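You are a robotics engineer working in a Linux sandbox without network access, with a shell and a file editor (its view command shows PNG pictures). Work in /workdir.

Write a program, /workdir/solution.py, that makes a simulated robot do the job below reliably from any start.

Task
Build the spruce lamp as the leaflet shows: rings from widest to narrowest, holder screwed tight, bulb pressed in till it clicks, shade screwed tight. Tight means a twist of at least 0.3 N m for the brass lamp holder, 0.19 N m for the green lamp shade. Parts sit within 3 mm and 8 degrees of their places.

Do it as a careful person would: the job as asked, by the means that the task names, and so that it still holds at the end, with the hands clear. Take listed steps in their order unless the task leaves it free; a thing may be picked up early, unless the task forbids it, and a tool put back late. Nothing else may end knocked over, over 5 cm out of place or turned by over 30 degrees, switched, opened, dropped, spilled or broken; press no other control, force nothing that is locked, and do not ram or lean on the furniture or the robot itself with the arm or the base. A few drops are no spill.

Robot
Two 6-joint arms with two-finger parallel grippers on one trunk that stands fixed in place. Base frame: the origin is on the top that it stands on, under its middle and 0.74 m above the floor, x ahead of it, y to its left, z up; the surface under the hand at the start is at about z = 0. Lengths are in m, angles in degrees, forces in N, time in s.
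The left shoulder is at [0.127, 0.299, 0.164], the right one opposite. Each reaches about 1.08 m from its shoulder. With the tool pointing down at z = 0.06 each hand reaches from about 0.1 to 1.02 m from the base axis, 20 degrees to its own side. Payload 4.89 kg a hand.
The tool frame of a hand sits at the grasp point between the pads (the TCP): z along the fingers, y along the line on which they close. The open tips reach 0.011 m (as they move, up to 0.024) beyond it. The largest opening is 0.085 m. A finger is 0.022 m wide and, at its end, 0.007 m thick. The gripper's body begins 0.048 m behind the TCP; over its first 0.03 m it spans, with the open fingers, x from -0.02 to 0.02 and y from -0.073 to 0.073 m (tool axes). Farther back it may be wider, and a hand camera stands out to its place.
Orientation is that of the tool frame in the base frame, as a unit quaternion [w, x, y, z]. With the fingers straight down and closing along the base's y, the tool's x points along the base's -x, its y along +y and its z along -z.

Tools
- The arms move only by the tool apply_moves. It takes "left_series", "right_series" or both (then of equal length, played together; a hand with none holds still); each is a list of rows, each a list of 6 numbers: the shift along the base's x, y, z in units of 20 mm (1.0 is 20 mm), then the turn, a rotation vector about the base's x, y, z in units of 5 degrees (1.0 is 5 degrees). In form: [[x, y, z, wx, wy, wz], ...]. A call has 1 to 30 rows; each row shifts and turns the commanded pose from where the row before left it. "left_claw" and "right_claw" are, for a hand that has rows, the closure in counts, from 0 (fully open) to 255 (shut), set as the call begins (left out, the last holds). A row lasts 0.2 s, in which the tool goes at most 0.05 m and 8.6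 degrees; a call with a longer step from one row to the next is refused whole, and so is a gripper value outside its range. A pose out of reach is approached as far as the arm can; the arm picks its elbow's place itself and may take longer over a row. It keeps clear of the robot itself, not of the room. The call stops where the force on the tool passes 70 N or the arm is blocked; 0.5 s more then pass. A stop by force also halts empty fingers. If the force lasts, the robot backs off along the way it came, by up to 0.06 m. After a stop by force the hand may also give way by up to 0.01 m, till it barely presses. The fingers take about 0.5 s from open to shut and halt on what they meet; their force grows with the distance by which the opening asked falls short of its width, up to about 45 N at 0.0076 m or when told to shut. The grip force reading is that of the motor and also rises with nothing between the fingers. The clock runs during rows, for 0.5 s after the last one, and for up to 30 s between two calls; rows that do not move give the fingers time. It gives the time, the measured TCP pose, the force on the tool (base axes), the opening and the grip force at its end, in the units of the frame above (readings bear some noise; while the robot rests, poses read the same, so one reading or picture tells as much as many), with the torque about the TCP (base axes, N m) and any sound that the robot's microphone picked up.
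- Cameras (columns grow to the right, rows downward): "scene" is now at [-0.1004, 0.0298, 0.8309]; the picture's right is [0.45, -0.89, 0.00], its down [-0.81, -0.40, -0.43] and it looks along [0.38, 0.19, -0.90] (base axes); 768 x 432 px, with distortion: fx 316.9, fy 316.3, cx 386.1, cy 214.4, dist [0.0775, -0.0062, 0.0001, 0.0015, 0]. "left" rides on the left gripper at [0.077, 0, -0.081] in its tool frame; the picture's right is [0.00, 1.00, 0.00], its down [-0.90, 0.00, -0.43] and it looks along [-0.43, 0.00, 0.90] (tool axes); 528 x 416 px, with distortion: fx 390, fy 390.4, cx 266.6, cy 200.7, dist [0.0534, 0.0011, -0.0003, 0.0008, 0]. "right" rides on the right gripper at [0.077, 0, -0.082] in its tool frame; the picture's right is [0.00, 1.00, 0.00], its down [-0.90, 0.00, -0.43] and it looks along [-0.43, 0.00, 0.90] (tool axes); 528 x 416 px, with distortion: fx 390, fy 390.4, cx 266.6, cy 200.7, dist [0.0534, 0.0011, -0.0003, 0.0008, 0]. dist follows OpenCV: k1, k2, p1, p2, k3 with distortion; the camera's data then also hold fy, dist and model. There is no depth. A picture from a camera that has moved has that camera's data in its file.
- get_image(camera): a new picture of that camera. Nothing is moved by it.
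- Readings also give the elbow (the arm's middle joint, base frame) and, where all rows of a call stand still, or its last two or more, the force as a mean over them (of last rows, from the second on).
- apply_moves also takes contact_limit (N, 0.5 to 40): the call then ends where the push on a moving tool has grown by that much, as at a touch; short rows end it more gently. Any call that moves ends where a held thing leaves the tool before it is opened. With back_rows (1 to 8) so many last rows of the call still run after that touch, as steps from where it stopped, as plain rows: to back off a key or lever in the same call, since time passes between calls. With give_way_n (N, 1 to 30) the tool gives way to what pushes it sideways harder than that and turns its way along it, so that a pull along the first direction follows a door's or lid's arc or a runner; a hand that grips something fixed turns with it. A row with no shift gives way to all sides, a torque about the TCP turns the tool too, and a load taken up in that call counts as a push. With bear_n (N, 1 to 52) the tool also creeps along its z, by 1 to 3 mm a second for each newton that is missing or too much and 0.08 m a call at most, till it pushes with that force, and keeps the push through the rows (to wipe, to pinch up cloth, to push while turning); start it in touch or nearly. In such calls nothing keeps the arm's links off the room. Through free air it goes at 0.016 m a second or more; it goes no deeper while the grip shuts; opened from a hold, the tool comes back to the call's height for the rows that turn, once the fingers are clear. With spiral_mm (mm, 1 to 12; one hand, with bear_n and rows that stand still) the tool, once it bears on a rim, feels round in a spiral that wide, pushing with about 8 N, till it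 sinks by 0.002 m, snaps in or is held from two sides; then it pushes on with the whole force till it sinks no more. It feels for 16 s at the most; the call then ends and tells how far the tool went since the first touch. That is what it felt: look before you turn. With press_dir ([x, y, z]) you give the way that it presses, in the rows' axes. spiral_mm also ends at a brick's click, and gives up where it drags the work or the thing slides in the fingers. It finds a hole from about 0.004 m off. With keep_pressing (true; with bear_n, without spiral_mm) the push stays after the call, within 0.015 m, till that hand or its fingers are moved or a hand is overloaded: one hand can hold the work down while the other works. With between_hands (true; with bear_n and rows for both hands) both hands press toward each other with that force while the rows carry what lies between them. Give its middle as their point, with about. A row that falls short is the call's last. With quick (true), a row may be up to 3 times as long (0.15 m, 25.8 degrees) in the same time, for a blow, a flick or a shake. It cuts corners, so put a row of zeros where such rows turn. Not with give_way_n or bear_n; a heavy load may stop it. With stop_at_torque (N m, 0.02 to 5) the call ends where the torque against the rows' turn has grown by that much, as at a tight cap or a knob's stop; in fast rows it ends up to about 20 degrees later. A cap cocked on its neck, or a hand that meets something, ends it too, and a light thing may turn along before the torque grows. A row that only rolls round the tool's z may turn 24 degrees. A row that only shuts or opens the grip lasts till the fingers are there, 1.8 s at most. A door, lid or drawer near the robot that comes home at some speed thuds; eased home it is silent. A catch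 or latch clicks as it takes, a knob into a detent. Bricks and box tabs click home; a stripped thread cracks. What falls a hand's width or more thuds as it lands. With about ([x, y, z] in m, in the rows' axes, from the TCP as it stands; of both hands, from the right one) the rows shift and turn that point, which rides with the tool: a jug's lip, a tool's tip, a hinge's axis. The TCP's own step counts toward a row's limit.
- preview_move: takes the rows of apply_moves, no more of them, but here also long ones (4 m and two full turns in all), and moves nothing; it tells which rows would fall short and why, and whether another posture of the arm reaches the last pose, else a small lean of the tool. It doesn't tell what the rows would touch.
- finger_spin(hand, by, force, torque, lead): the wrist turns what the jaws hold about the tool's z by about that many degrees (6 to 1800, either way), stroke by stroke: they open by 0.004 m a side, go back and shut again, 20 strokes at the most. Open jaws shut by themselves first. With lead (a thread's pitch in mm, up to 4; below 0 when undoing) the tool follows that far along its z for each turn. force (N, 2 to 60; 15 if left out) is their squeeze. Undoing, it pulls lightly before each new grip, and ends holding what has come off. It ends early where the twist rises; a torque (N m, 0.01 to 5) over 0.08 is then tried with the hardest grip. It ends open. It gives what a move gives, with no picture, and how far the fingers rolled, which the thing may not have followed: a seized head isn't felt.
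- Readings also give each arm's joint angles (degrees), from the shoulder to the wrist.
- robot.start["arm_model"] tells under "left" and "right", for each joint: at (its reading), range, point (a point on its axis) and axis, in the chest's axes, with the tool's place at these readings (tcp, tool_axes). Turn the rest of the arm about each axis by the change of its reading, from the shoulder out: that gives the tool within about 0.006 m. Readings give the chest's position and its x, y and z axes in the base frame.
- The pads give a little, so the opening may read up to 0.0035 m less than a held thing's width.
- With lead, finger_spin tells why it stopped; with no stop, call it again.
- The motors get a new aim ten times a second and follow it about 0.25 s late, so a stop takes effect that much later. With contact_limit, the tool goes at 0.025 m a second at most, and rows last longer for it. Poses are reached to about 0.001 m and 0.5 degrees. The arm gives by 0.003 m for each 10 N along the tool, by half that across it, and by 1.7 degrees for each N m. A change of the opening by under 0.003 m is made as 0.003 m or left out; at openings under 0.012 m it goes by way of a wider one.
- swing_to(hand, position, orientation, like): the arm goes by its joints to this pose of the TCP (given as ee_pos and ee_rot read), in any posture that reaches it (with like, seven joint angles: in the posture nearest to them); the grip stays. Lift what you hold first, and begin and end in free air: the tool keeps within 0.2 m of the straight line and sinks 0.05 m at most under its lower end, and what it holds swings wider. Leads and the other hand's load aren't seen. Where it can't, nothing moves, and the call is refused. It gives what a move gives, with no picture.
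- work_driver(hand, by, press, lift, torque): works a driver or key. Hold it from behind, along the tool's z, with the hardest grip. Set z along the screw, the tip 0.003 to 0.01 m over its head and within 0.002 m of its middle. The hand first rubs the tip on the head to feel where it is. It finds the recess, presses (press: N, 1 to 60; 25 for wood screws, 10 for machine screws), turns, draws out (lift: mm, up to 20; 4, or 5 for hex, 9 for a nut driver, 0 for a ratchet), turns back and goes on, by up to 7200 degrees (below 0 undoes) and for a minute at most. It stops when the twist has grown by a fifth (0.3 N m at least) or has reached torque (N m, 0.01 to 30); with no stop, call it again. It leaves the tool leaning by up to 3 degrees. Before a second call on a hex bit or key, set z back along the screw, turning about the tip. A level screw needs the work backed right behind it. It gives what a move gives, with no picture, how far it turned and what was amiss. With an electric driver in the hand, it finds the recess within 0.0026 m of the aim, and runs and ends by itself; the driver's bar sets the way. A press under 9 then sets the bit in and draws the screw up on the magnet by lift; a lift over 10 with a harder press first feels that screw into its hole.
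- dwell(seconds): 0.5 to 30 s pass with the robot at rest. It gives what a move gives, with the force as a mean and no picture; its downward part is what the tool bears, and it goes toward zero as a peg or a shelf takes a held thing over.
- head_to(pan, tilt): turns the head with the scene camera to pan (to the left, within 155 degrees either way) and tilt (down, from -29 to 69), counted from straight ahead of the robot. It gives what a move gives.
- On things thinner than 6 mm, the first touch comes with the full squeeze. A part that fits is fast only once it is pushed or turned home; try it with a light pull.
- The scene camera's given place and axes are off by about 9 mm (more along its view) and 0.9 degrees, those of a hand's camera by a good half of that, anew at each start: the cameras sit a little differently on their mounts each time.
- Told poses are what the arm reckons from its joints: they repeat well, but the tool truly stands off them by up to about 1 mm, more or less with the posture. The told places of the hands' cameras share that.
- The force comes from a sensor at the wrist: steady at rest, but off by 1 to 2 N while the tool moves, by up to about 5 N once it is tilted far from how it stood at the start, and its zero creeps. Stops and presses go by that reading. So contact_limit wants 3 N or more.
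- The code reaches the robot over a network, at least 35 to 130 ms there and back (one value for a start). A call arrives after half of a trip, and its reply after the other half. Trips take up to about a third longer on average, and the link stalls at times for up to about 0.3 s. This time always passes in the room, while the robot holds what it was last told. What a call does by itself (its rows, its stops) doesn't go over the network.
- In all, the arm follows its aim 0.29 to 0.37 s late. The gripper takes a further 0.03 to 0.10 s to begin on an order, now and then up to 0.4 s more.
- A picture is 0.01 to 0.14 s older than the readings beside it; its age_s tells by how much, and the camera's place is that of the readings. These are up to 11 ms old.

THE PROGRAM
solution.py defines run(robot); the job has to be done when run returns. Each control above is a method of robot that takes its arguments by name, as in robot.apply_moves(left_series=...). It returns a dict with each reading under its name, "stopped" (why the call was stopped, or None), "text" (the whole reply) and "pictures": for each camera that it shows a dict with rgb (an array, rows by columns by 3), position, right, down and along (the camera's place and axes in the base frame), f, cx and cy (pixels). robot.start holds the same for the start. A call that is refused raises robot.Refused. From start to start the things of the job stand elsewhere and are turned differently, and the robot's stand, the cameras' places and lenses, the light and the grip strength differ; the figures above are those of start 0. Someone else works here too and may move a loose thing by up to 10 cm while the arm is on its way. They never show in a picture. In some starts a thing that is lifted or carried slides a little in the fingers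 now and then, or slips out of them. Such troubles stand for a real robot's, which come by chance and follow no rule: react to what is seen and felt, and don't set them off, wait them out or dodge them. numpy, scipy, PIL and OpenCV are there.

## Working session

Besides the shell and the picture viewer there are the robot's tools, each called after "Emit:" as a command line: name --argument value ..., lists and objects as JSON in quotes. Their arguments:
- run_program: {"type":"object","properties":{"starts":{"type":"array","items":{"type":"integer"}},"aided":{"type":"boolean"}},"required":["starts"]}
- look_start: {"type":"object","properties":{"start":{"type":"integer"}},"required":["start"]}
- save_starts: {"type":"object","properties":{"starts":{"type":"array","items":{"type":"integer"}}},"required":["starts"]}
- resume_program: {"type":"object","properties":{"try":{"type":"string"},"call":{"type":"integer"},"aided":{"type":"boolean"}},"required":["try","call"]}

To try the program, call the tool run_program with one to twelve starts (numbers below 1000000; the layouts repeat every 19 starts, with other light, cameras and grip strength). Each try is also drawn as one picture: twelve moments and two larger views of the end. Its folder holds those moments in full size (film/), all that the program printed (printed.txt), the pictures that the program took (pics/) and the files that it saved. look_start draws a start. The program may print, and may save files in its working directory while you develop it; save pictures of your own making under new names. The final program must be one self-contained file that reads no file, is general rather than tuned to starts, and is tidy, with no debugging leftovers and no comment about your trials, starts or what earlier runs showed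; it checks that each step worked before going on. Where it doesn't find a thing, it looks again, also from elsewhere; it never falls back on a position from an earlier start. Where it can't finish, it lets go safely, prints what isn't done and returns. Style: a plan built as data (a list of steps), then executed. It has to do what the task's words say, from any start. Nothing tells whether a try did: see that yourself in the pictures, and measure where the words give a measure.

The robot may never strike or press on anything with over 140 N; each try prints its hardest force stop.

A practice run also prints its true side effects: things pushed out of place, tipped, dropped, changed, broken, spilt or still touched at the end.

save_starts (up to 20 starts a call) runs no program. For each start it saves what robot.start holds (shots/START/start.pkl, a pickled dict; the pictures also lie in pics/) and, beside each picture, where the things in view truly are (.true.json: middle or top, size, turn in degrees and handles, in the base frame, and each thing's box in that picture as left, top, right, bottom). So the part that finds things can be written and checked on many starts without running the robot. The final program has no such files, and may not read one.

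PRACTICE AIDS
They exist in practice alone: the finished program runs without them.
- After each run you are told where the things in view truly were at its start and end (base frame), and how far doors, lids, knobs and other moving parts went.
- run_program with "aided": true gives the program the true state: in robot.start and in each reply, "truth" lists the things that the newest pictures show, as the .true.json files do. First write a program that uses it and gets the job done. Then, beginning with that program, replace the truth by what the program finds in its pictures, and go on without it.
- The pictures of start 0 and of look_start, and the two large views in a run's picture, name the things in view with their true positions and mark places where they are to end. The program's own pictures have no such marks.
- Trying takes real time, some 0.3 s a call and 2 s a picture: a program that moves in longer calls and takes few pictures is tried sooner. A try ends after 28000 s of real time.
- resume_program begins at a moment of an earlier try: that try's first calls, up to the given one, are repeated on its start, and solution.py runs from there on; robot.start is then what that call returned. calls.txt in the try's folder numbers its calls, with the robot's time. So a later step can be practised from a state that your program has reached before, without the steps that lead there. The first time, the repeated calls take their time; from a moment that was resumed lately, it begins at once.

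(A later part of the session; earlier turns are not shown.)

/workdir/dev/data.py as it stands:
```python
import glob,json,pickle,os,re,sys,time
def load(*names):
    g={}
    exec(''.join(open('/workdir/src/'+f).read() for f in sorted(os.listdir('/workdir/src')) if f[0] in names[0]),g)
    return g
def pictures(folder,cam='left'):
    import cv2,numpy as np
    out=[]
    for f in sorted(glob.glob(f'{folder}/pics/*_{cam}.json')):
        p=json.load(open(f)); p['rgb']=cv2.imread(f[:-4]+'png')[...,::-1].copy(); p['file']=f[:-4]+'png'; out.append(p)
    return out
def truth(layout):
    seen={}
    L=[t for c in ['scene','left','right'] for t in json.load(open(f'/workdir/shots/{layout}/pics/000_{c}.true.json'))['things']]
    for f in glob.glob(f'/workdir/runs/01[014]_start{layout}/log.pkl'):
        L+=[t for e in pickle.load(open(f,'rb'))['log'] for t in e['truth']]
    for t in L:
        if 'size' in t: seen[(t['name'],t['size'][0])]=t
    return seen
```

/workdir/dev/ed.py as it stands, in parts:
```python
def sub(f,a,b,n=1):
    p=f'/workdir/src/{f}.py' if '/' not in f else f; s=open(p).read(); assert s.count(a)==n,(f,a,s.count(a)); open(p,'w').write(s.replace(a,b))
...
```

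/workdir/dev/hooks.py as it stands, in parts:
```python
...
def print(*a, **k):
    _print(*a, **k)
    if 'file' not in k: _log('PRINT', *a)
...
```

```bash
cd /workdir && cat src/i_skills.py src/j_plan.py
```

```text
# ----------------------------------------------------------------------------- handling the parts

TOUCH = 6.0
LIFT = 0.06
DOWNWARD = [0, 0, -1]


def approach(cell, candidates):
    """Brings a hand before the first of these grasps that it can get to; returns that grasp, or None."""
    for grasp in candidates:
        arm = cell.use(grasp.hand)
        if abs(arm.opening - grasp.opening) > 0.002:
            arm.set_opening(grasp.opening)
        onward = [backed_off(grasp.place, STANDOFF / 2), grasp.place, shifted(grasp.place, LIFT * Z)]
        poses = arm.route(backed_off(grasp.place, STANDOFF), onward)
        if poses:
            arm.go(*poses)
            return grasp
    return None


def measure_grip(arm, view):
    """Notes how the held part sits in the fingers, if a picture shows that plainly.

    One picture says little about depth, so a part is taken to have slid only downward unless that fits much worse.
    """
    believed = arm.held.thing.moved(view.tool)

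    def refit(slide, swing, shift, tilt):
        trial = Sighting(believed.shape, believed.centre - slide * Z, turn(view.tool[:3, 1], swing) @ believed.axis)
        return fit(trial, [view], (0.005, 0.003, 0.002, 0.0015, 0.001, 0.001), shift, tilt, held=True)

    slid = [refit(slide, 0, (0.0004, 0.0004, 0.002), 1.5) for slide in (0, 0.004, 0.008)]
    swung = [refit(slide, swing, 0.004, 20) for slide in (0, 0.006) for swing in (0, 15, -15)]
    merits = [thing.score + bonus for thing, bonus in zip(slid + swung, [0.1, 0.08, 0.08] + [0] * 6)]
    if max(merits) > GOOD_SCORE:
        arm.held.thing = (slid + swung)[np.argmax(merits)].moved(np.linalg.inv(view.tool))


def close_on(arm, kind, width):
    arm.set_opening(0)
    if abs(arm.opening + 0.0008 - width) > 0.003:
        raise Setback(f"the fingers closed to {arm.opening:.4f} m, which is not the width of {kind.name}")


def pick(cell, grasp):
    """Takes the loose part that the hand has approached and lifts it; returns the arm that holds it."""
    arm, kind = cell.arms[grasp.hand], grasp.grip.kind
    thing = cell.loose[kind.shape]
    cell.failed_grasps.append(grasp.place)
    if grasp.hand == "left":
        again = fit(thing, [arm.look()], shift=0.002, tilt=5)
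        if again.score < FAINT_SCORE or np.linalg.norm(again.centre - thing.centre) > 0.005:
            raise Setback(f"{kind.name} is no longer where it was seen")
    arm.go(grasp.place, step=0.005, contact_limit=TOUCH)
    close_on(arm, kind, grasp.grip.width)
    del cell.loose[kind.shape]
    arm.held, arm.picked_at = Grip(kind, thing.moved(np.linalg.inv(arm.pose)), grasp.grip.width), grasp.place
    arm.held.thing.centre[1] = 0
    arm.go(shifted(grasp.place, LIFT * Z), step=0.015)
    if grasp.hand == "left":
        measure_grip(arm, arm.look())
    cell.failed_grasps.clear()
    return arm


def release(arm):
    arm.let_go(arm.held.width + RELEASE_MARGIN)
    arm.go(backed_off(arm.aim, 0.06), step=0.015)


def ways_to_put_down(arm):
    """Upper and lower tool poses that put the held part on a free place; last, back where it was taken."""
    for goal in goals_on_board(arm.cell, arm.held.kind):
        for yaw, height in ways_down(arm, arm.held, goal):
            entry = arm.held.tool_pose(goal.entry, yaw, goal.tilt)
            yield entry, shifted(entry, (height - 0.001 - goal.entry[2]) * Z)
    yield shifted(arm.picked_at, LIFT * Z), arm.picked_at


def set_down(arm):
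    for entry, end in ways_to_put_down(arm):
        poses = arm.route(entry, [end, backed_off(end, 0.06)])
        if poses:
            arm.go(*poses)
            arm.follow([end], step=0.003, contact_limit=TOUCH)
            return release(arm)
    raise Setback(f"there is no place to put {arm.held.kind.name} down")


def sweep_clear(cell, thing):
    """Rolls a low part away from the board's edge between the open fingers; returns whether there was room to."""
    arm, opening = cell.use("left"), 2 * thing.shape.radius + 0.016
    away = unit(np.cross(thing.axis, Z))
    away *= np.sign(np.subtract(*cell.fixtures()[1].distance(thing.centre + 0.005 * np.array([away, -away]))))
    arm.set_opening(opening)
    for y in (away, -away):
        start = pose(np.r_[thing.centre[:2], BOARD_TOP + 0.002 + tip_reach(opening)], np.c_[np.cross(y, -Z), y, -Z])
        end = shifted(start, 0.022 * away)
        free = all(arm.fits(joints_for("left", T), arm.balls, cell.solids(thing.shape), 0.001) for T in (start, end))
        poses = free and arm.route(backed_off(start, STANDOFF), [start, end])
        if poses:
            arm.go(*poses)
            arm.go(start, end, shifted(end, -0.004 * away), step=0.004, contact_limit=TOUCH)
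            arm.go(backed_off(arm.aim, STANDOFF))
            return True
    return False


def rearrange(cell, kind):
    """Brings a part that lies awkwardly into a better place; where no hand can get at it, its nearest neighbour."""
    thing = cell.loose[kind.shape]
    by_edge = kind is BULB and thing.centre[2] < BOARD_TOP and clearance(thing.rims, cell.fixtures()[1:2]) < 0.016
    if by_edge and sweep_clear(cell, thing):
        return
    kinds = [other for other in KIT if other.shape in cell.loose]
    for other in sorted(kinds, key=lambda other: np.linalg.norm(cell.loose[other.shape].centre - thing.centre))[:2]:
        grasp = approach(cell, grasps_for_moving(cell, other))
        if grasp:
            return set_down(pick(cell, grasp))
    raise Setback(f"no hand can get at {kind.name}")


def fetch(cell, kind):
    """Gets a part into the left hand, held so that it can be mounted."""
    for _ in range(4):
        if kind.shape not in cell.loose:
            cell.survey(wide=True)
        if kind.shape not in cell.loose:
            raise Setback(f"{kind.name} is not found")
        grasp = approach(cell, grasps_for_mounting(cell, kind))
        if grasp:
            return pick(cell, grasp)
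        rearrange(cell, kind)
        cell.survey()
    raise Setback(f"{kind.name} does not come to lie well")


def look_past_part(arm, axes):
    """Measures the held part and the top of the lamp in one picture."""
    cell = arm.cell
    for distance in (0.13, 0.16, 0.2, 0.25):
        in_sight = np.array([0.077, 0, -0.08]) + distance * turn(Y, -13) @ Z
        T = pose(cell.on_post(min(cell.lamp_top(), HOLDER.seat + HOLDER.shape.half)) - axes @ in_sight, axes)
        poses = arm.fits(joints_for(arm.hand, T), arm.balls, cell.solids(), 0.012) and arm.route(T)
        if poses:
            arm.go(*poses)
            view = arm.look()
            cell.sight_lamp([view], 0.001)
            return measure_grip(arm, view)


def lower_onto_lamp(arm):
    """Lines the held part up over the lamp and lowers it as far as it goes by itself or the hand has room."""
    cell, grip = arm.cell, arm.held
    goal = goal_on_lamp(cell, grip.kind)

    def plan():
        for yaw, height in ways_down(arm, grip, goal):
            return grip.tool_pose(cell.on_post(goal.entry[2]), yaw), height
        raise Setback(f"{grip.kind.name} sits too awkwardly in the fingers")

    def short_by():
        return apply(arm.pose, grip.thing.centre)[2] - goal.highest

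    look_past_part(arm, plan()[0][:3, :3])
    arm.travel(shifted(plan()[0], 0.02 * Z))
    measure_grip(arm, arm.look())
    entry, height = plan()
    if np.linalg.norm(difference(arm.aim, entry)[1]) > 10:
        arm.travel(shifted(entry, 0.02 * Z))
    arm.go(entry, step=0.005, contact_limit=TOUCH)
    way = goal.entry[2] - height
    steps = [shifted(entry, -depth * Z) for depth in [*np.arange(0.002, min(way, 0.013), 0.002), way]]
    if arm.follow(steps, step=0.004, contact_limit=TOUCH) and short_by() > 0.002:
        arm.send([STILL] * 2, bear_n=8, spiral_mm=4, press_dir=DOWNWARD)
    if short_by() > 0.002:
        raise Setback(f"{grip.kind.name} catches {short_by():.3f} m short of its place")


def clicked(cell):
    return "snap" in cell.sounds or "click" in cell.sounds


def press_till_click(arm):
    """Pushes down in small steps till the click is heard, and takes the push off again."""
    start, rest, pushes = arm.aim, arm.reading("force")[2], [0]
    while not clicked(arm.cell) and pushes[-1] < 46 and len(pushes) <= 20:
        arm.send([row(-0.001 * Z), STILL])
        pushes.append(arm.reading("force")[2] - rest)
    arm.go(start)
    if not clicked(arm.cell) and max(pushes) < TOUCH:
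        raise Setback("nothing resists the push on the bulb")


def hover_over_lamp(cell, aside=0.0):
    """Brings the left hand, pointing down, over the lamp or this far back from it."""
    arm = cell.use("left")
    places = [pose(cell.on_post(cell.lamp_top() + 0.07) - aside * heading(yaw), pointing_down(yaw))
              for yaw in range(0, 360, 15)]
    for T in sorted(places, key=lambda T: np.linalg.norm(difference(arm.aim, T)[1])):
        joints = joints_for("left", T)
        near = arm.fits(joints, arm.balls, cell.solids(), 0.01) and abs(joints[5] - arm.joints[5]) < 200
        poses = near and arm.route(T)
        if poses:
            arm.go(*poses)
            return arm
    raise Setback("the hand cannot get over the lamp")


def sight_on_lamp(cell, kind, view):
    """Where a part sits on the lamp, or None if it is not seen there."""
    trials = [Sighting(kind.shape, cell.on_post(kind.seat + rise), Z) for rise in (0, 0.0045)]
    thing = max([fit(trial, [view], shift=(0.0005, 0.0005, 0.003), tilt=1) for trial in trials],
                key=lambda thing: thing.score)
    return thing if thing.score > FAINT_SCORE and abs(thing.centre[2] - kind.seat - 0.002) < 0.006 else None


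def is_on_lamp(cell, kind):
    """Looks whether a part sits on the lamp, and keeps the list of built parts up to date."""
    if kind not in cell.built:
        cell.built.append(kind)
    if kind in RINGS:
        top = stack_top(hover_over_lamp(cell, 0.06).look(), cell.post)
        there = abs(top - kind.seat - kind.shape.half) < 0.006
    else:
        there = sight_on_lamp(cell, kind, hover_over_lamp(cell).look()) is not None
    if not there:
        cell.built.remove(kind)
    return there


# ----------------------------------------------------------------------------- screwing


def free_rolls(arm, T, opening):
    """The widest range of the wrist's last joint, from its greater end, in which the hand is free at a pose."""
    joints, rolls = joints_for(arm.hand, T), np.arange(165, -166, -15)
    free = [joints is not None and arm.fits(np.r_[joints[:5], roll], hand_balls(opening), arm.cell.solids(), -0.002)
            for roll in rolls]
    runs = ndimage.label(free)[0]
    rolls = rolls[runs == np.bincount(runs, free).argmax()]
    if not any(free) or len(rolls) < 4:
        raise Setback("the hand has no room to turn over the lamp")
    return rolls[0], rolls[-1]


def roll_rows(degrees, pace):
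    count = int(abs(degrees) / pace) + 1
    return [row(spin=degrees / count * Z)] * count


def grip_point(cell, kind):
    """Where the tool stands to turn a part on the lamp."""
    return cell.on_post(kind.seat + kind.band[0] + (0.008 if kind is SHADE else 0.002) + tip_reach(kind.width))


def take_hold(arm, kind, roll):
    """Rolls the open hand to this angle of the wrist and closes it on a part that sits on the lamp."""
    arm.send(roll_rows(roll - arm.joints[5], 22) + [STILL])
    upright = pointing_down(np.degrees(np.arctan2(-arm.aim[1, 0], -arm.aim[0, 0])))
    arm.go(pose(grip_point(arm.cell, kind), upright), step=0.005, contact_limit=TOUCH)
    close_on(arm, kind, kind.width)


def twist_on_hand(arm):
    """The torque against screwing in, as a mean of a few readings."""
    readings = [arm.reading("ft_torque")[2]]
    for _ in range(3):
        arm.send([STILL])
        readings.append(arm.reading("ft_torque")[2])
    return np.mean(readings)


def turn_stroke(arm, last, slack, wanted):
    """Turns the held part till the wrist is at `last`: briskly while it runs free, then in small steps.

    Returns whether the twist has reached what is wanted.
    """
    free_steps = 0 if arm.reading("ft_torque")[2] - slack > 0.1 else 12
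    for _ in range(150):
        if arm.joints[5] < last + 3:
            break
        if free_steps >= 12:
            arm.send(roll_rows(last - arm.joints[5], 12), bear_n=3, stop_at_torque=0.12)
            free_steps = 0
            continue
        arm.send([row(spin=-3 * Z)])
        twist = arm.reading("ft_torque")[2] - slack
        if twist > wanted and twist_on_hand(arm) - slack > wanted:
            return True
        free_steps = free_steps + 1 if twist < 0.08 else 0
    return False


# ----------------------------------------------------------------------------- the steps


def get_ready(cell):
    """Raises both hands, then finds the board and everything on it."""
    for arm in cell.arms.values():
        arm.go(shifted(arm.aim, max(0.35 - arm.aim[2, 3], 0) * Z))
    cell.find_loose(cell.map_bench())


def put_on(cell, kind):
    """Puts a part on the lamp, unless it is there already; the bulb is pushed home before it is let go."""
    if kind.shape not in cell.loose and is_on_lamp(cell, kind):
        return
    arm = fetch(cell, kind)
    cell.sounds = ""
    lower_onto_lamp(arm)
    if kind is BULB:
        press_till_click(arm)
    release(arm)
    if not is_on_lamp(cell, kind):
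        raise Setback(f"{kind.name} is not seen in its place")


def press_home(cell):
    """Presses the bulb with the finger tips, unless it has clicked already."""
    if not clicked(cell):
        put_on(cell, BULB)
        arm = hover_over_lamp(cell)
        arm.set_opening(0)
        touching = pose(cell.on_post(cell.lamp_top() + tip_reach(0)), arm.aim[:3, :3])
        arm.follow([touching], step=0.003, contact_limit=TOUCH)
        press_till_click(arm)
        arm.go(backed_off(arm.aim, 0.05))
    if not clicked(cell):
        raise Setback("the bulb does not click")


def screw_tight(cell, kind, twist):
    """Screws a part down in strokes of the wrist, to half as much again as the twist asked.

    One that binds early and still stands high has a crossed thread; it is turned back out for the next attempt.
    """
    put_on(cell, kind)
    arm, opening = hover_over_lamp(cell), kind.width + RELEASE_MARGIN
    arm.set_opening(opening)
    first, last = free_rolls(arm, pose(grip_point(cell, kind), arm.aim[:3, :3]), opening)
    slack, turned, tight = twist_on_hand(arm), 0.0, False
    for _ in range(int(1800 / (first - last)) + 2):
        take_hold(arm, kind, first)
        tight = turn_stroke(arm, last, slack, 1.5 * twist)
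        turned += first - arm.joints[5]
        arm.set_opening(opening)
        if tight:
            break
    arm.go(backed_off(arm.aim, 0.06), step=0.015)
    thing = sight_on_lamp(cell, kind, hover_over_lamp(cell).look())
    if thing is None or not tight:
        raise Setback(f"{kind.name} does not come tight")
    if turned < 540 and thing.centre[2] > kind.seat + 0.0025:
        for _ in range(int(turned / (first - last)) + 1):
            take_hold(arm, kind, last)
            arm.send(roll_rows(first - last, 12), bear_n=3)
            arm.set_opening(opening)
        raise Setback(f"{kind.name} binds before it is down")


def stand_clear(cell):
    for arm in cell.arms.values():
        arm.park()


def make_safe(cell):
    """Puts down what is held, loosens any other grip and gently takes the hands off everything."""
    for arm in cell.arms.values():
        if arm.held:
            centre = apply(arm.pose, arm.held.thing.centre)
            threaded = np.linalg.norm(centre[:2] - cell.post) < 0.01
            rise = max(goal_on_lamp(cell, arm.held.kind).entry[2] - centre[2], 0) * threaded + 0.02
            if arm.follow([shifted(arm.aim, rise * Z)], step=0.005, contact_limit=15) and threaded:
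                release(arm)
            else:
                set_down(arm)
        elif clearance(carried(arm.pose, arm.balls), cell.solids()) < 0.02 or arm.pose[2, 3] < 0.12:
            if arm.reading("grasp_force") > 5:
                arm.set_opening(arm.opening + 0.012)
            arm.follow([backed_off(arm.aim, 0.06)], step=0.005, contact_limit=15)


# ----------------------------------------------------------------------------- the plan

ATTEMPTS = 6
PLAN = [
    ("find the parts", get_ready),
    *[(f"put {ring.name} on the post", put_on, ring) for ring in RINGS],
    ("put the holder on the post", put_on, HOLDER),
    ("screw the holder tight", screw_tight, HOLDER, 0.3),
    ("put the bulb in the holder", put_on, BULB),
    ("press the bulb in till it clicks", press_home),
    ("put the shade on the holder", put_on, SHADE),
    ("screw the shade tight", screw_tight, SHADE, 0.19),
    ("take the hands away", stand_clear),
]


def carry_out(cell, name, action, *arguments):
    """Does one step. After a setback it makes things safe, looks over the bench again and tries anew."""
    for attempt in range(ATTEMPTS):
        try:
            if attempt:
                make_safe(cell)
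            if attempt and cell.post is not None:
                cell.survey()
            action(cell, *arguments)
            return True
        except (Setback, cell.robot.Refused) as trouble:
            print(f"{name}: {trouble}")
    return False


def run(robot):
    cell = Cell(robot)
    for number, step in enumerate(PLAN):
        if not carry_out(cell, *step):
            print("Not done:", "; ".join(name for name, *_ in PLAN[number:]))
            try:
                make_safe(cell)
                stand_clear(cell)
            except (Setback, robot.Refused) as trouble:
                print(f"while clearing the hands: {trouble}")
            return
    print("The lamp is built.")
```

```bash
cd /workdir && cat dev/hooks.py dev/cells.py dev/replay.py dev/ed.py; ls runs | tail -30
```

```text
# ---- dev hooks
import sys, pickle, time, functools
_LOG = open('log.txt', 'w', buffering=1); _C = []; _VIEWS = []
np.set_printoptions(suppress=True, precision=1, linewidth=200)
def _log(*a):
    print(f"{_C[0].readings.get('clock', 0):6.1f}", *a, file=_LOG)
_print = print
def print(*a, **k):
    _print(*a, **k)
    if 'file' not in k: _log('PRINT', *a)
_init = Cell.__init__
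def _cinit(self, robot):
    _C.append(self); self.truth = {}; _init(self, robot)
    get = robot.get_image
    class Proxy:
        def __getattr__(s, n): return getattr(robot, n)
        def get_image(s, camera):
            r = get(camera=camera); self.now = {}
            for t in r.get('truth') or []:
                if 'size' in t:
                    n = t['name']; k = min(RINGS, key=lambda k: abs(k.width - t['size'][0])) if 'ring' in n else {'holder': HOLDER, 'bulb': BULB, 'shade': SHADE, 'foot': 'foot'}.get(n.split()[-1])
                    self.truth[k] = self.now[k] = t
            self.picture = r['pictures'][camera]
            return r
        def preview_move(s, **k):
            r = robot.preview_move(**k)
            if 'fall short' in r['text']: _log('PREVIEW', list(k)[0], len(list(k.values())[0]), r['text'][:150].replace('\n', ' '))
            return r
    self.robot = Proxy()
Cell.__init__ = _cinit
def _err(k, thing):
    t = _C[0].truth.get(k)
    return f"tilt {angle_between(thing.axis, Z):.1f} score {thing.score:.2f}" + (f" err {(thing.centre - t['centre']) * 1000} true tilt {t['tilt']}" if t else f" at {thing.centre * 1000}")
_look = Arm.look
def _alook(self):
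    v = _look(self); c = _C[0]; h = self.held
    _VIEWS.append(dict(by=sys._getframe(1).f_code.co_name, pic={k: a for k, a in c.picture.items() if k != 'rgb'}, tool=v.tool, opening=v.opening, blockers=v.blockers, fault=self.camera_fault, gains=self.camera_gains,
                       post=c.post, built=[k.name for k in c.built], held=h and (h.kind.name, h.thing.centre, h.thing.axis), truth={getattr(k, 'name', k): t for k, t in c.now.items()},
                       board=c.board, foot=c.foot, leaflet=c.leaflet and (c.leaflet.place, c.leaflet.half), loose={k.name: (c.loose[k.shape].centre, c.loose[k.shape].axis) for k in KIT if k.shape in c.loose}, clock=c.readings.get('clock')))
    pickle.dump(_VIEWS, open('views.pkl', 'wb')); v.number = len(_VIEWS) - 1
    return v
Arm.look = _alook
def _after(owner, name, report):
    f = getattr(owner, name) if owner else globals()[name]
    @functools.wraps(f)
    def g(*a, **k):
        r = f(*a, **k); s = report(r, *a, **k)
        if s: _log(name, s)
        return r
    setattr(owner, name, g) if owner else globals().__setitem__(name, g)
def _short(c, k):
    th, t = c.loose.get(k.shape), c.truth.get(k); n = k.name.split()[-1]
    if th is None: return f"{n} MISSING {t and (t['centre'], t['tilt'])}"
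    tilt = angle_between(th.axis, Z)
    return f"{n} {th.score:.2f}" + (f" e{np.linalg.norm(th.centre - t['centre']) * 1000:.1f}" + (f" t{tilt:.0f}/{t['tilt']}" if max(tilt, t['tilt']) > 3 else '') if t else '')
def _post(c): return f"post {(c.post - c.truth['foot']['centre'][:2]) * 1000 if 'foot' in c.truth else c.post * 1000}"
_after(Cell, 'find_loose', lambda r, c, *a: f"#{len(_VIEWS) - 1} fault {c.arms['left'].camera_fault[:3, 3] * 1000} " + ' | '.join(_short(c, k) for k in KIT if k not in c.built))
_after(Cell, 'sight_lamp', lambda r, c, *a: f"#{len(_VIEWS) - 1} {r:.2f} {_post(c)}")
_after(None, 'measure_grip', lambda r, arm, v: f"#{v.number} {arm.held.kind.name} in hand {arm.held.thing.centre * 1000} {np.degrees(arm.held.thing.axis[:2])} " + _err(arm.held.kind, arm.held.thing.moved(v.tool)))
_after(None, 'stack_top', lambda r, v, p: f"#{v.number} {r:.4f}")
_after(None, 'sight_on_lamp', lambda r, c, k, v: f"#{v.number} {k.name} " + (f"z {r.centre[2]:.4f} " + _err(k, r) if r else 'NONE'))
def _grasp(g, *a): return f"{g.hand} {g.grip.kind.name} lean {angle_between(g.place[:3, 2], -Z):.0f} in hand {g.grip.thing.centre * 1000} {np.degrees(g.grip.thing.axis[:2])} spare {(g.opening - g.grip.width) * 1000:.0f}" if g else 'none'
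_after(None, 'approach', _grasp)
_after(None, 'set_down', lambda r, arm: f"p {arm.pose[:3, 3] * 1000} lean {angle_between(arm.pose[:3, 2], -Z):.0f}")
_after(None, 'sweep_clear', lambda r, *a: str(r))
_TZ = []
_after(None, 'turn_stroke', lambda r, arm, *a: (f"{r} roll {arm.joints[5]:.0f} z {arm.pose[2, 3]:.4f} " + ' '.join(_TZ), _TZ.clear())[0])
_after(None, 'lower_onto_lamp', lambda r, arm: f"z {apply(arm.pose, arm.held.thing.centre)[2]:.4f} F {arm.reading('force')}")
def _sent(r, arm, rows, **k):
    h = arm.cell.readings.get('heard'); by = sys._getframe(2).f_code.co_name
    if by in ('turn_stroke', 'twist_on_hand') and not h:
        return _TZ.append(('.' if by[1] == 'w' else f"[{arm.joints[5]:.0f}]" if k else '') + f"{arm.reading('ft_torque')[2] * 100:.0f}")
    if r or h or 'spiral_mm' in k or 'bear_n' in k or (255 in k.values() and arm.pose[2, 3] < 0.12):
        return f"{sys._getframe(2).f_code.co_name} {list(k)} {str(r or '')[:60]} {h or ''} p {arm.pose[:3, 3] * 1000} roll {arm.joints[5]:.0f} F {arm.reading('force')} Tz {arm.reading('ft_torque')[2]} w {arm.opening}" + (' | ' + ' '.join(l for l in arm.cell.readings['text'].split('\n') if len(l) > 70) if 'spiral_mm' in k else '')
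_after(Arm, 'send', _sent)
from replay import *
class R: pass
def cell_of(e):
    r=R(); r.start=pickle.load(open('/workdir/shots/0/start.pkl','rb')); c=Cell(r)
    c.resting_balls={n:np.vstack(arm_balls(n,PARKED[n])) for n in SIDE}
    c.board,c.foot,c.leaflet,c.post=e['board'],e['foot'],Box(*e['leaflet']),e['post'][:2]
    c.loose={NAME[n].shape:Sighting(NAME[n].shape,*a) for n,a in e['loose'].items()}
    c.loose[STAND]=Sighting(STAND,apply(c.board,[-0.13,-0.06,0.004]),Z); c.built=[NAME[n] for n in e['built']]
    return c
def pkl(run): return pickle.load(open(f'/workdir/runs/{run}/views.pkl','rb'))
NAME.update({n[4:]:k for n,k in NAME.items() if n.startswith('the ')})
from data import *
globals().update(load('abcdefghi'))
np.set_printoptions(suppress=True,precision=1,linewidth=200)
NAME={k.name:k for k in KIT}
def entries(run):
    E=pickle.load(open(f'/workdir/runs/{run}/views.pkl','rb'))
    files=sorted(glob.glob(f'/workdir/runs/{run}/pics/*_left.json')+glob.glob(f'/workdir/runs/{run}/pics/*_right.json'))
    P=[(f,np.array(json.load(open(f))['position'])) for f in files]; k=0
    for i,e in enumerate(E):
        for j in range(k,len(P)):
            if np.abs(P[j][1]-e['pic']['position']).max()<2e-4 and not os.path.basename(P[j][0]).startswith('000'): e['file']=P[j][0][:-4]+'png'; k=j+1; break
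        e['n']=i; e['run']=run
    return E
def view(e,fault=None,gains=None):
    v=View(dict(e['pic'],rgb=cv2.imread(e['file'])[...,::-1].copy()),e['tool'],e['opening'],e['blockers'])
    gains=e['gains'] if gains is None else gains
    return v.develop(e['fault'] if fault is None else fault,white_balance([v]) if gains is None else gains)
def draw(v,things,size=130,scale=2,held=True,centre=None):
    c=v.project(things[0].centre if centre is None else centre); l,t=np.round(c-size/2).astype(int)
    M=np.array([[scale,0,(-l+0.5)*scale-0.5],[0,scale,(-t+0.5)*scale-0.5]],float)
    im=cv2.warpAffine(v.rgb,M,(int(round(size*scale)),)*2,flags=cv2.INTER_CUBIC)
    for th,col in zip(things,[(255,0,0),(0,0,255),(255,0,255)]):
        ev=edge_evidence(v,th,0.0015,held)
        if ev is None: continue
        for p in v.project(ev[0])@M[:,:2].T+M[:,2]: cv2.circle(im,tuple((p*16).round().astype(int)),16,col,-1,cv2.LINE_AA,4)
    return im
def sheet(tiles,cols,out='/workdir/m.png'):
    tiles=list(tiles)+[tiles[0]*0]*(-len(tiles)%cols)
    cv2.imwrite(out,np.vstack([np.hstack(tiles[i:i+cols]) for i in range(0,len(tiles),cols)])[...,::-1])
def held(e): return Sighting(NAME[e['held'][0]].shape,*e['held'][1:]).moved(e['tool'])
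def sub(f,a,b,n=1):
    p=f'/workdir/src/{f}.py' if '/' not in f else f; s=open(p).read(); assert s.count(a)==n,(f,a,s.count(a)); open(p,'w').write(s.replace(a,b))
def block(f,start,end,new):
    p=f'/workdir/src/{f}.py' if '/' not in f else f; s=open(p).read(); i=s.index(start); j=s.index(end,i+1) if end else len(s); open(p,'w').write(s[:i]+new+s[j:])
013_start7
013_start8
013_start9
014_start6
015_start0
015_start10
015_start11
015_start14
015_start16
015_start17
015_start2
015_start3
015_start4
015_start5
015_start7
015_start8
016_start1
016_start10
016_start12
016_start13
016_start14
016_start15
016_start16
016_start18
016_start4
016_start5
016_start8
016_start9
017_start1
018_start1
```

```bash
cd /workdir && cat dev/data.py && ls shots/4 shots/4/pics && python - <<'E'
import json,glob
for f in sorted(glob.glob('shots/4/pics/*.true.json'))[:1]+sorted(glob.glob('shots/4/pics/*scene.true.json')):
    print(f); print(open(f).read()[:2500])
E
```

```text
import glob,json,pickle,os,re,sys,time
def load(*names):
    g={}
    exec(''.join(open('/workdir/src/'+f).read() for f in sorted(os.listdir('/workdir/src')) if f[0] in names[0]),g)
    return g
def pictures(folder,cam='left'):
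    import cv2,numpy as np
    out=[]
    for f in sorted(glob.glob(f'{folder}/pics/*_{cam}.json')):
        p=json.load(open(f)); p['rgb']=cv2.imread(f[:-4]+'png')[...,::-1].copy(); p['file']=f[:-4]+'png'; out.append(p)
    return out
def truth(layout):
    seen={}
    L=[t for c in ['scene','left','right'] for t in json.load(open(f'/workdir/shots/{layout}/pics/000_{c}.true.json'))['things']]
    for f in glob.glob(f'/workdir/runs/01[014]_start{layout}/log.pkl'):
        L+=[t for e in pickle.load(open(f,'rb'))['log'] for t in e['truth']]
    for t in L:
        if 'size' in t: seen[(t['name'],t['size'][0])]=t
    return seen
shots/4:
pics
start.pkl

shots/4/pics:
000_left.json
000_left.png
000_left.true.json
000_right.json
000_right.png
000_right.true.json
000_scene.json
000_scene.png
000_scene.true.json
shots/4/pics/000_left.true.json
{"time_s": 0.0, "things": [{"name": "porcelain scale ring", "centre": [0.564, 0.332, 0.02], "size": [0.059, 0.059, 0.016], "yaw": 90.0, "tilt": 0, "foot_top_z": [0.012, 0.028], "box": [-10, 182, -1, 215]}, {"name": "porcelain scale ring", "centre": [0.155, 0.125, 0.02], "size": [0.052, 0.052, 0.016], "yaw": -121.0, "tilt": 0, "foot_top_z": [0.012, 0.028]}, {"name": "porcelain scale ring", "centre": [0.423, 0.381, 0.02], "size": [0.046, 0.046, 0.016], "yaw": -46.0, "tilt": 0, "foot_top_z": [0.012, 0.028], "box": [-12, 50, 0, 86]}, {"name": "porcelain scale ring", "centre": [0.253, 0.315, 0.02], "size": [0.04, 0.04, 0.016], "yaw": 145.0, "tilt": 0, "foot_top_z": [0.012, 0.028]}, {"name": "porcelain scale ring", "centre": [0.062, 0.117, 0.02], "size": [0.033, 0.033, 0.016], "yaw": -39.0, "tilt": 0, "foot_top_z": [0.012, 0.028]}, {"name": "porcelain scale ring", "centre": [0.481, 0.353, 0.02], "size": [0.027, 0.027, 0.016], "yaw": -5.0, "tilt":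 0, "foot_top_z": [0.012, 0.028]}, {"name": "brass lamp holder", "centre": [0.419, 0.16, 0.026], "size": [0.04, 0.04, 0.028], "yaw": -52.0, "tilt": 0, "foot_top_z": [0.012, 0.04]}, {"name": "yellow push-in bulb", "centre": [0.362, 0.012, 0.009], "size": [0.018, 0.018, 0.042], "yaw": 115.0, "tilt": 90, "foot_top_z": [-0.003, 0.02]}, {"name": "green lamp shade", "centre": [0.182, -0.043, 0.042], "size": [0.056, 0.056, 0.06], "yaw": 115.0, "tilt": 0, "foot_top_z": [0.012, 0.072]}, {"name": "lamp leaflet", "centre": [0.518, 0.019, 0.133], "size": [0.42, 0.193, 0.265], "yaw": -133.0, "tilt": 0, "foot_top_z": [0.0, 0.265]}, {"name": "lamp foot", "centre": [0.292, 0.226, 0.078], "size": [0.09, 0.09, 0.132], "yaw": -133.0, "tilt": 0, "foot_top_z": [0.012, 0.144]}, {"name": "lamp work board", "centre": [0.314, 0.206, 0.01], "size": [0.6, 0.26, 0.02], "yaw": -133.0, "tilt": 0, "foot_top_z": [0.0, 0.02], "box": [-14, -22, 115, 229]}, {"name": "water jug", "centre": [0.781, 0.89, 0.173], "size": [0.173, 0.12, 0.145], "yaw": -113.0, "tilt": 0, "foot_top_z": [0.1, 0.245], "handles": [[0.75, 0.816, 0.18]], "box": [399, 383, 444, 420]}]}
shots/4/pics/000_scene.true.json
{"time_s": 0.0, "things": [{"name": "porcelain scale ring", "centre": [0.564, 0.332, 0.02], "size": [0.059, 0.059, 0.016], "yaw": 90.0, "tilt": 0, "foot_top_z": [0.012, 0.028], "box": [370, 129, 388, 144]}, {"name": "porcelain scale ring", "centre": [0.155, 0.125, 0.02], "size": [0.052, 0.052, 0.016], "yaw": -121.0, "tilt": 0, "foot_top_z": [0.012, 0.028], "box": [381, 254, 399, 274]}, {"name": "porcelain scale ring", "centre": [0.423, 0.381, 0.02], "size": [0.046, 0.046, 0.016], "yaw": -46.0, "tilt": 0, "foot_top_z": [0.012, 0.028], "box": [342, 155, 356, 169]}, {"name": "porcelain scale ring", "centre": [0.253, 0.315,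 0.02], "size": [0.04, 0.04, 0.016], "yaw": 145.0, "tilt": 0, "foot_top_z": [0.012, 0.028], "box": [347, 206, 351, 216]}, {"name": "porcelain scale ring", "centre": [0.062, 0.117, 0.02], "size": [0.033, 0.033, 0.016], "yaw": -39.0, "tilt": 0, "foot_top_z": [0.012, 0.028], "box": [373, 289, 385, 303]}, {"name": "porcelain scale ring", "centre": [0.481, 0.353, 0.02], "size": [0.027, 0.027, 0.016], "yaw": -5.0, "tilt": 0, "foot_top_z": [0.012, 0.028], "box": [360, 148, 368, 157]}, {"name": "brass lamp holder", "centre": [0.419, 0.16, 0.026], "size": [0.04, 0.04, 0.028], "yaw": -52.0, "tilt": 0, "foot_top_z": [0.012, 0.04], "box": [405, 178, 418, 192]}, {"name": "yellow push-in bulb", "centre": [0.362, 0.012, 0.009], "size": [0.018, 0.018, 0.042], "yaw": 115.0, "tilt": 90, "foot_top_z": [-0.003, 0.02], "box": [447, 211, 454, 225]}, {"name": "green lamp shade", "centre": [0.182, -0.043, 0.042], "size": [0.056, 0.056, 0.06], "yaw": 115.0, "tilt": 0, "foot_top_z": [0.012, 0.072], "box": [441, 262, 466, 288]}, {"name": "lamp leaflet", "centre": [0.518, 0.019, 0.133], "size": [0.42, 0.193, 0.265], "yaw": -133.0, "tilt": 0, "foot_top_z": [0.0, 0.265], "box": [407, 58, 564, 245]}, {"name": "lamp foot", "centre": [0.292, 0.226, 0.078], "size": [0.09, 0.09, 0.132], "yaw": -133.0, "tilt": 0, "foot_top_z": [0.012, 0.144], "box": [357, 188, 395, 228]}, {"name": "lamp work board", "centre": [0.314, 0.206, 0.01], "size": [0.6, 0.26, 0.02], "yaw": -133.0, "tilt": 0, "foot_top_z": [0.0, 0.02], "box": [318, 127, 475, 322]}, {"name": "water jug", "centre": [0.781, 0.89, 0.173], "size": [0.173, 0.12, 0.145], "yaw": -113.0, "tilt": 0, "foot_top_z": [0.1, 0.245], "handles": [[0.75, 0.816, 0.18]], "box": [234, -7, 271, 19]}]}
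```

```bash
cd /workdir && head -c 3000 runs/016_start4/log.txt; echo ...; grep -n "bulb" runs/016_start4/log.txt | tail -8 | cut -c1-220; echo; grep -n "bulb" runs/016_start10/log.txt | head -8 | cut -c1-250; nproc; free -g
```

```text
  29.4 sight_lamp #7 0.69 post [-0.2 -0.4]
  29.4 find_loose #7 fault [ 0.4  0.3 -0.9] 1 0.63 e0.6 | 2 0.64 e0.1 | 3 0.62 e0.7 | 4 0.65 e0.2 | 5 0.64 e1.2 t6/0 | 6 0.64 e2.3 t5/0 | holder 0.67 e0.2 | bulb 0.55 e1.6 t96/90 | shade 0.44 e0.2
  43.3 approach left ring 1 lean 0 in hand [ 0.  -0.  14.3] [-0. -0.] spare 16
  49.5 send set_opening ['left_claw']   p [564.6 333.8  35.9] roll -7 F [1.2 3.1 4.7] Tz -0.02 w 0.0
  49.5 PRINT put ring 1 on the post: the fingers closed to 0.0000 m, which is not the width of ring 1
  78.6 find_loose #16 fault [ 0.4  0.3 -0.9] 1 0.64 e0.8 | 2 0.68 e0.5 | 3 0.63 e0.9 | 4 0.64 e0.2 | 5 0.66 e1.4 t5/0 | 6 0.57 e3.0 t12/0 | holder 0.67 e0.3 | bulb 0.54 e1.3 t92/90 | shade 0.44 e0.2
  87.9 approach left ring 1 lean 0 in hand [ 0.  -0.  14.3] [-0. -0.] spare 16
  93.7 send set_opening ['left_claw']   p [524.2 333.5  34.3] roll -37 F [0.2 0.4 0.8] Tz 0.01 w 0.0589
  95.5 measure_grip #18 ring 1 in hand [ 0.   0.1 14.6] [-0.8 -0.4] tilt 0.6 score 0.71 err [ 1.   0.5 -0.2] true tilt 0
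  98.0 sight_lamp #19 0.75 post [-0.   0.2]
  98.0 measure_grip #19 ring 1 in hand [ 0.1  0.2 14.6] [-0.8 -0.4] tilt 0.4 score 0.54 err [ 0.3 -0.3 -0.2] true tilt 0
  99.5 measure_grip #20 ring 1 in hand [ 0.1 -0.  13.8] [-0.3 -0.3] tilt 0.6 score 0.61 err [0.6 0.2 0.1] true tilt 1
 106.7 lower_onto_lamp z 0.0849 F [0.1 0.2 0. ]
 110.9 stack_top #21 0.0500
 114.8 approach left ring 2 lean 0 in hand [-0.   0.  15.6] [ 0. -0.] spare 16
 120.7 send set_opening ['left_claw']   p [155.8 124.6  35.7] roll -7 F [ 0.2 -0.1  0.2] Tz 0.01 w 0.0521
 122.5 measure_grip #23 ring 2 in hand [ 0.3  0.1 15. ] [-0.5 -0.1] tilt 0.7 score 0.69 err [0.2 0.1 0.1] true tilt 0
 125.8 sight_lamp #24 0.81 post [ 0.  -0.1]
 125.8 measure_grip #24 ring 2 in hand [ 0.3 -0.  15.7] [-0.8 -0.3] tilt 0.5 score 0.58 err [ 0.1  0.1 -0.1] true tilt 0
 127.3 measure_grip #25 ring 2 in hand [ 0.4  0.1 15.3] [-0.8  0.1] tilt 0.4 score 0.57 err [ 0.2 -0.4  0.3] true tilt 1
 134.5 lower_onto_lamp z 0.0831 F [-0.1  0.3 -0.3]
 138.9 stack_top #26 0.0670
 142.5 approach left ring 3 lean 0 in hand [ 0.   0.  16.8] [-0.  0.] spare 16
 148.3 send set_opening ['left_claw']   p [422.9 381.8  37.3] roll -6 F [0.1 0.2 0.6] Tz 0.01 w 0.0456
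 150.0 measure_grip #28 ring 3 in hand [-0.   0.2 16.9] [-0.2  0.3] tilt 0.4 score 0.63 err [ 0.4 -0.  -0.1] true tilt 0
 152.2 sight_lamp #29 0.81 post [ 0.2 -0.1]
 152.2 measure_grip #29 ring 3 in hand [-0.   0.  16.9] [-0.2  0.2] tilt 0.1 score 0.66 err [0.2 0.5 0.7] true tilt 0
 153.7 measure_grip #30 ring 3 in hand [ 0.   0.1 17.2] [-0.2  0.1] tilt 0.1 score 0.71 err [0.  0.1 0.6] true tilt 0
 160.9 lower_onto_lamp z 0.0817 F [-0.2  0.2  0.2]
 165.1 stack_top #31 0.0835
 168.1 approach left ring 4 lean 10 in hand [-3.   0.  17.7] [ 9.9 -0. ] spare 16
 174.1 send set_opening ['left_claw']   p [252.5 315.8  39.1] roll -24 F [-0.4 -0.1  3.6] Tz -0.01 w 0.0383
 175.8 measure_grip #33 ring 4 in hand [-3.9  0.3 18. ] [ 9.5 -0. ] tilt 0.5 score 0.47 err [0.1...
113: 631.3 find_loose #117 fault [ 0.4  0.3 -0.9] bulb 0.55 e1.4 t92/90 | shade MISSING ([0.418, 0.408, 0.042], 0)
116: 631.3 PRINT put the bulb in the holder: no hand can get at the bulb
117: 658.5 find_loose #125 fault [ 0.4  0.3 -0.9] bulb 0.54 e1.5 t92/90 | shade MISSING ([0.418, 0.408, 0.042], 0)
120: 658.5 PRINT put the bulb in the holder: no hand can get at the bulb
121: 685.4 find_loose #133 fault [ 0.4  0.3 -0.9] bulb 0.56 e1.4 t92/90 | shade 0.42 e0.6
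129: 733.5 find_loose #143 fault [ 0.4  0.3 -0.9] bulb 0.54 e1.4 t96/90 | shade MISSING ([0.418, 0.408, 0.042], 0)
132: 733.5 PRINT put the bulb in the holder: no hand can get at the bulb
133: 733.5 PRINT Not done: put the bulb in the holder; press the bulb in till it clicks; put the shade on the holder; screw the shade tight; take the hands away

2:  31.3 find_loose #7 fault [ 0.1  1.7 -0.6] 1 0.84 e0.2 t18/17 | 2 0.81 e1.3 | 3 0.80 e1.2 | 4 0.81 e0.2 t24/23 | 5 0.68 e1.3 t88/90 | 6 0.83 e0.9 | holder 0.74 e0.8 | bulb 0.80 e0.6 t91/90 | shade 0.70 e0.9
39: 234.6 find_loose #35 fault [ 0.1  1.7 -0.6] 5 0.80 e1.5 | 6 0.84 e1.3 | holder 0.73 e0.9 | bulb 0.79 e0.4 t91/90 | shade 0.71 e0.9
77: 461.4 find_loose #62 fault [ 0.1  1.7 -0.6] bulb 0.79 e0.6 t91/90 | shade 0.85 e0.8
84: 513.8 find_loose #72 fault [ 0.1  1.7 -0.6] bulb 0.79 e0.4 t91/90 | shade 0.83 e0.5
91: 566.5 find_loose #82 fault [ 0.1  1.7 -0.6] bulb 0.82 e0.2 t91/90 | shade 0.84 e0.8
98: 618.3 find_loose #92 fault [ 0.1  1.7 -0.6] bulb 0.80 e0.3 t91/90 | shade 0.85 e0.6
99: 618.3 PRINT put the bulb in the holder: the bulb does not come to lie well
100: 644.5 find_loose #100 fault [ 0.1  1.7 -0.6] bulb 0.81 e0.7 t91/90 | shade 0.85 e0.7
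2
               total        used        free      shared  buff/cache   available
Mem:               3           0           3           0           0           3
Swap:              0           0           0
```

```bash
cd /workdir && cat > dev/layouts.py <<'E'
import json,numpy as np
def layout(n):
    seen={}
    for c in ['scene','left','right']:
        for t in json.load(open(f'/workdir/shots/{n}/pics/000_{c}.true.json'))['things']:
            if 'size' in t: seen[(t['name'],t['size'][0])]=t
    return seen
if __name__=='__main__':
  for n in range(19):
    L=layout(n); b=[t for k,t in L.items() if 'board' in k[0]][0]; a=np.radians(b['yaw']); R=np.array([[np.cos(a),-np.sin(a)],[np.sin(a),np.cos(a)]])
    s=f"{n:2d} B{b['centre'][0]:.2f},{b['centre'][1]:.2f},{b['yaw']:.0f} "
    for k,t in L.items():
        nm=k[0].split()[-1]
        if nm not in('ring','holder','bulb','shade','leaflet','foot'): continue
        u,v=(np.array(t['centre'][:2])-b['centre'][:2])@R
        if nm in('ring',) and t['tilt']<3 and abs(t['centre'][2]-0.02)<0.002: continue
        s+=f"{nm[0]}({u*1000:.0f},{v*1000:.0f},{t['centre'][2]*1000:.0f}"+(f" t{t['tilt']}" if t['tilt'] else '')+") "
    print(s)
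E
python dev/layouts.py | cut -c1-230; ls runs/016_start10/pics | head -30 | tr '\n' ' '
```

```text
 0 B0.30,0.24,-134 h(77,101,26) b(150,114,21 t90) s(214,122,42) l(-14,271,133) f(-1,-30,78) 
 1 B0.36,0.27,-134 r(119,-146,16 t18) h(-107,151,14) b(-13,93,21 t90) s(149,124,42) f(0,-30,78) l(4,290,133) 
 2 B0.27,0.25,-137 r(-239,146,15 t19) h(-21,149,20 t21) b(235,37,21 t90) s(50,80,42) l(-0,290,133) f(1,-30,78) 
 3 B0.30,0.24,-135 h(-52,146,21 t23) b(-54,55,21 t90) s(57,108,42) l(77,286,133) f(-0,-30,78) 
 4 B0.31,0.21,-133 h(-38,108,26) b(109,167,9 t90) s(272,73,42) l(-2,277,133) f(0,-30,78) 
 5 B0.30,0.29,-129 r(4,-141,16 t25) r(-53,-150,13 t90) h(-64,119,26) b(153,113,21 t90) s(277,25,42) l(-91,281,133) f(-0,-30,78) 
 6 B0.29,0.25,-133 h(27,138,23 t37) b(173,45,21 t90) s(102,122,42) l(40,290,133) f(-0,-30,78) 
 7 B0.30,0.24,-137 r(-313,87,16 t17) r(260,-137,18 t24) r(-304,-50,19 t32) h(-41,67,26) b(158,124,21 t90) s(101,173,34 t50) l(9,297,133) f(0,-30,78) 
000_left.json 000_left.png 000_right.json 000_right.png 000_scene.json 000_scene.png 003_scene.json 003_scene.png 010_left.json 010_left.png 013_left.json 013_left.png 016_left.json 016_left.png 020_left.json 020_left.png 023_left.json 023_left.png 027_left.json 027_left.png 030_left.json 030_left.png 034_left.json 034_left.png 039_left.json 039_left.png 044_left.json 044_left.png 048_left.json 048_left.png Traceback (most recent call last):
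  File "/workdir/dev/layouts.py", line 10, in <module>
    L=layout(n); b=[t for k,t in L.items() if 'board' in k[0]][0]; a=np.radians(b['yaw']); R=np.array([[np.cos(a),-np.sin(a)],[np.sin(a),np.cos(a)]])
                   ~~~~~~~~~~~~~~~~~~~~~~~~~~~~~~~~~~~~~~~~~~~^^^
IndexError: list index out of range
```

```bash
cd /workdir && python - <<'E'
import sys; sys.path.insert(0,'dev')
from ed import *
sub('dev/layouts.py',"    return seen\n","""    import glob,pickle
    for f in glob.glob(f'/workdir/runs/016_start{n}/views.pkl'):
        for e in pickle.load(open(f,'rb'))[:8]:
            for t in e['truth'].values(): seen.setdefault((t['name'],t['size'][0]),t)
    if not any('board' in k[0] for k in seen):
        f=[t for k,t in seen.items() if 'foot' in k[0]][0]; a=np.radians(f['yaw'])
        seen[('board',0)]=dict(centre=[f['centre'][0]-.03*np.sin(a),f['centre'][1]+.03*np.cos(a),.01],yaw=f['yaw'])
    return seen
""")
E
python dev/layouts.py | cut -c1-230 | tail -11; python - <<'E'
import cv2,numpy as np
r='/workdir/runs/'
ims=[cv2.imread(r+f) for f in ['016_start10/pics/013_left.png','016_start10/pics/027_left.png','016_start10/pics/034_left.png']]
import glob
F=sorted(glob.glob(r+'016_start4/pics/*_left.png'))
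ims+= [cv2.imread(F[i]) for i in (1,7,8)]
cv2.imwrite('/workdir/m.png',np.vstack([np.hstack(ims[:3]),np.hstack(ims[3:])]))
E
```

```text
 6 B0.29,0.25,-133 h(27,138,23 t37) b(173,45,21 t90) s(102,122,42) l(40,290,133) f(-0,-30,78) 
 7 B0.30,0.24,-137 r(-313,87,16 t17) r(260,-137,18 t24) r(-304,-50,19 t32) h(-41,67,26) b(158,124,21 t90) s(101,173,34 t50) l(9,297,133) f(0,-30,78) 
 8 B0.34,0.28,-140 r(310,-19,17 t21) r(-241,141,13 t90) h(12,159,14) b(-51,66,21 t90) s(188,51,42) l(-2,290,133) r(60,-146,15 t18) f(1,-30,78) 
 9 B0.31,0.24,-132 r(-308,44,18 t21) r(260,-137,17 t21) r(-46,-138,16 t29) h(-110,72,26) b(275,53,21 t90) s(181,27,42) l(-87,280,133) f(-0,-30,78) 
10 B0.36,0.28,-139 r(-84,-143,16 t17) r(-312,25,15 t23) h(59,124,26) b(-1,40,21 t90) s(220,112,42) f(1,-30,78) l(6,275,133) r(127,-148,16 t90) 
11 B0.31,0.30,-129 r(-154,136,18 t21) h(168,154,14) b(-12,120,21 t90) s(75,106,42) l(10,294,133) f(-0,-30,78) 
12 B0.32,0.24,-136 r(307,-109,18 t23) r(-175,-141,14 t34) h(-115,89,26) b(4,159,9 t90) s(153,90,42) f(1,-30,78) l(2,290,133) 
13 B0.35,0.21,-141 r(-16,-139,17 t25) h(46,108,26) b(-32,85,21 t90) s(194,64,42) l(-10,271,133) f(0,-30,78) 
14 B0.37,0.28,-139 h(-118,117,26) b(-4,145,9 t90) s(100,86,42) f(0,-30,78) l(83,298,133) 
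15 B0.33,0.19,-141 r(-246,139,17 t19) r(-118,-145,15 t22) r(-143,141,14 t34) h(-47,70,26) b(106,84,21 t90) s(183,175,31 t71) l(16,299,133) f(-0,-31,78) 
16 B0.31,0.21,-138 r(-304,12,19 t22) r(264,-148,15 t17) r(188,-140,16 t33) h(205,150,20 t19) b(73,34,21 t90) s(-0,109,42) l(-79,292,133) f(-1,-29,78) Traceback (most recent call last):
  File "/workdir/dev/layouts.py", line 17, in <module>
    L=layout(n); b=[t for k,t in L.items() if 'board' in k[0]][0]; a=np.radians(b['yaw']); R=np.array([[np.cos(a),-np.sin(a)],[np.sin(a),np.cos(a)]])
  File "/workdir/dev/layouts.py", line 12, in layout
    f=[t for k,t in seen.items() if 'foot' in k[0]][0]; a=np.radians(f['yaw'])
      ~~~~~~~~~~~~~~~~~~~~~~~~~~~~~~~~~~~~~~~~~~~~~^^^
IndexError: list index out of range
```

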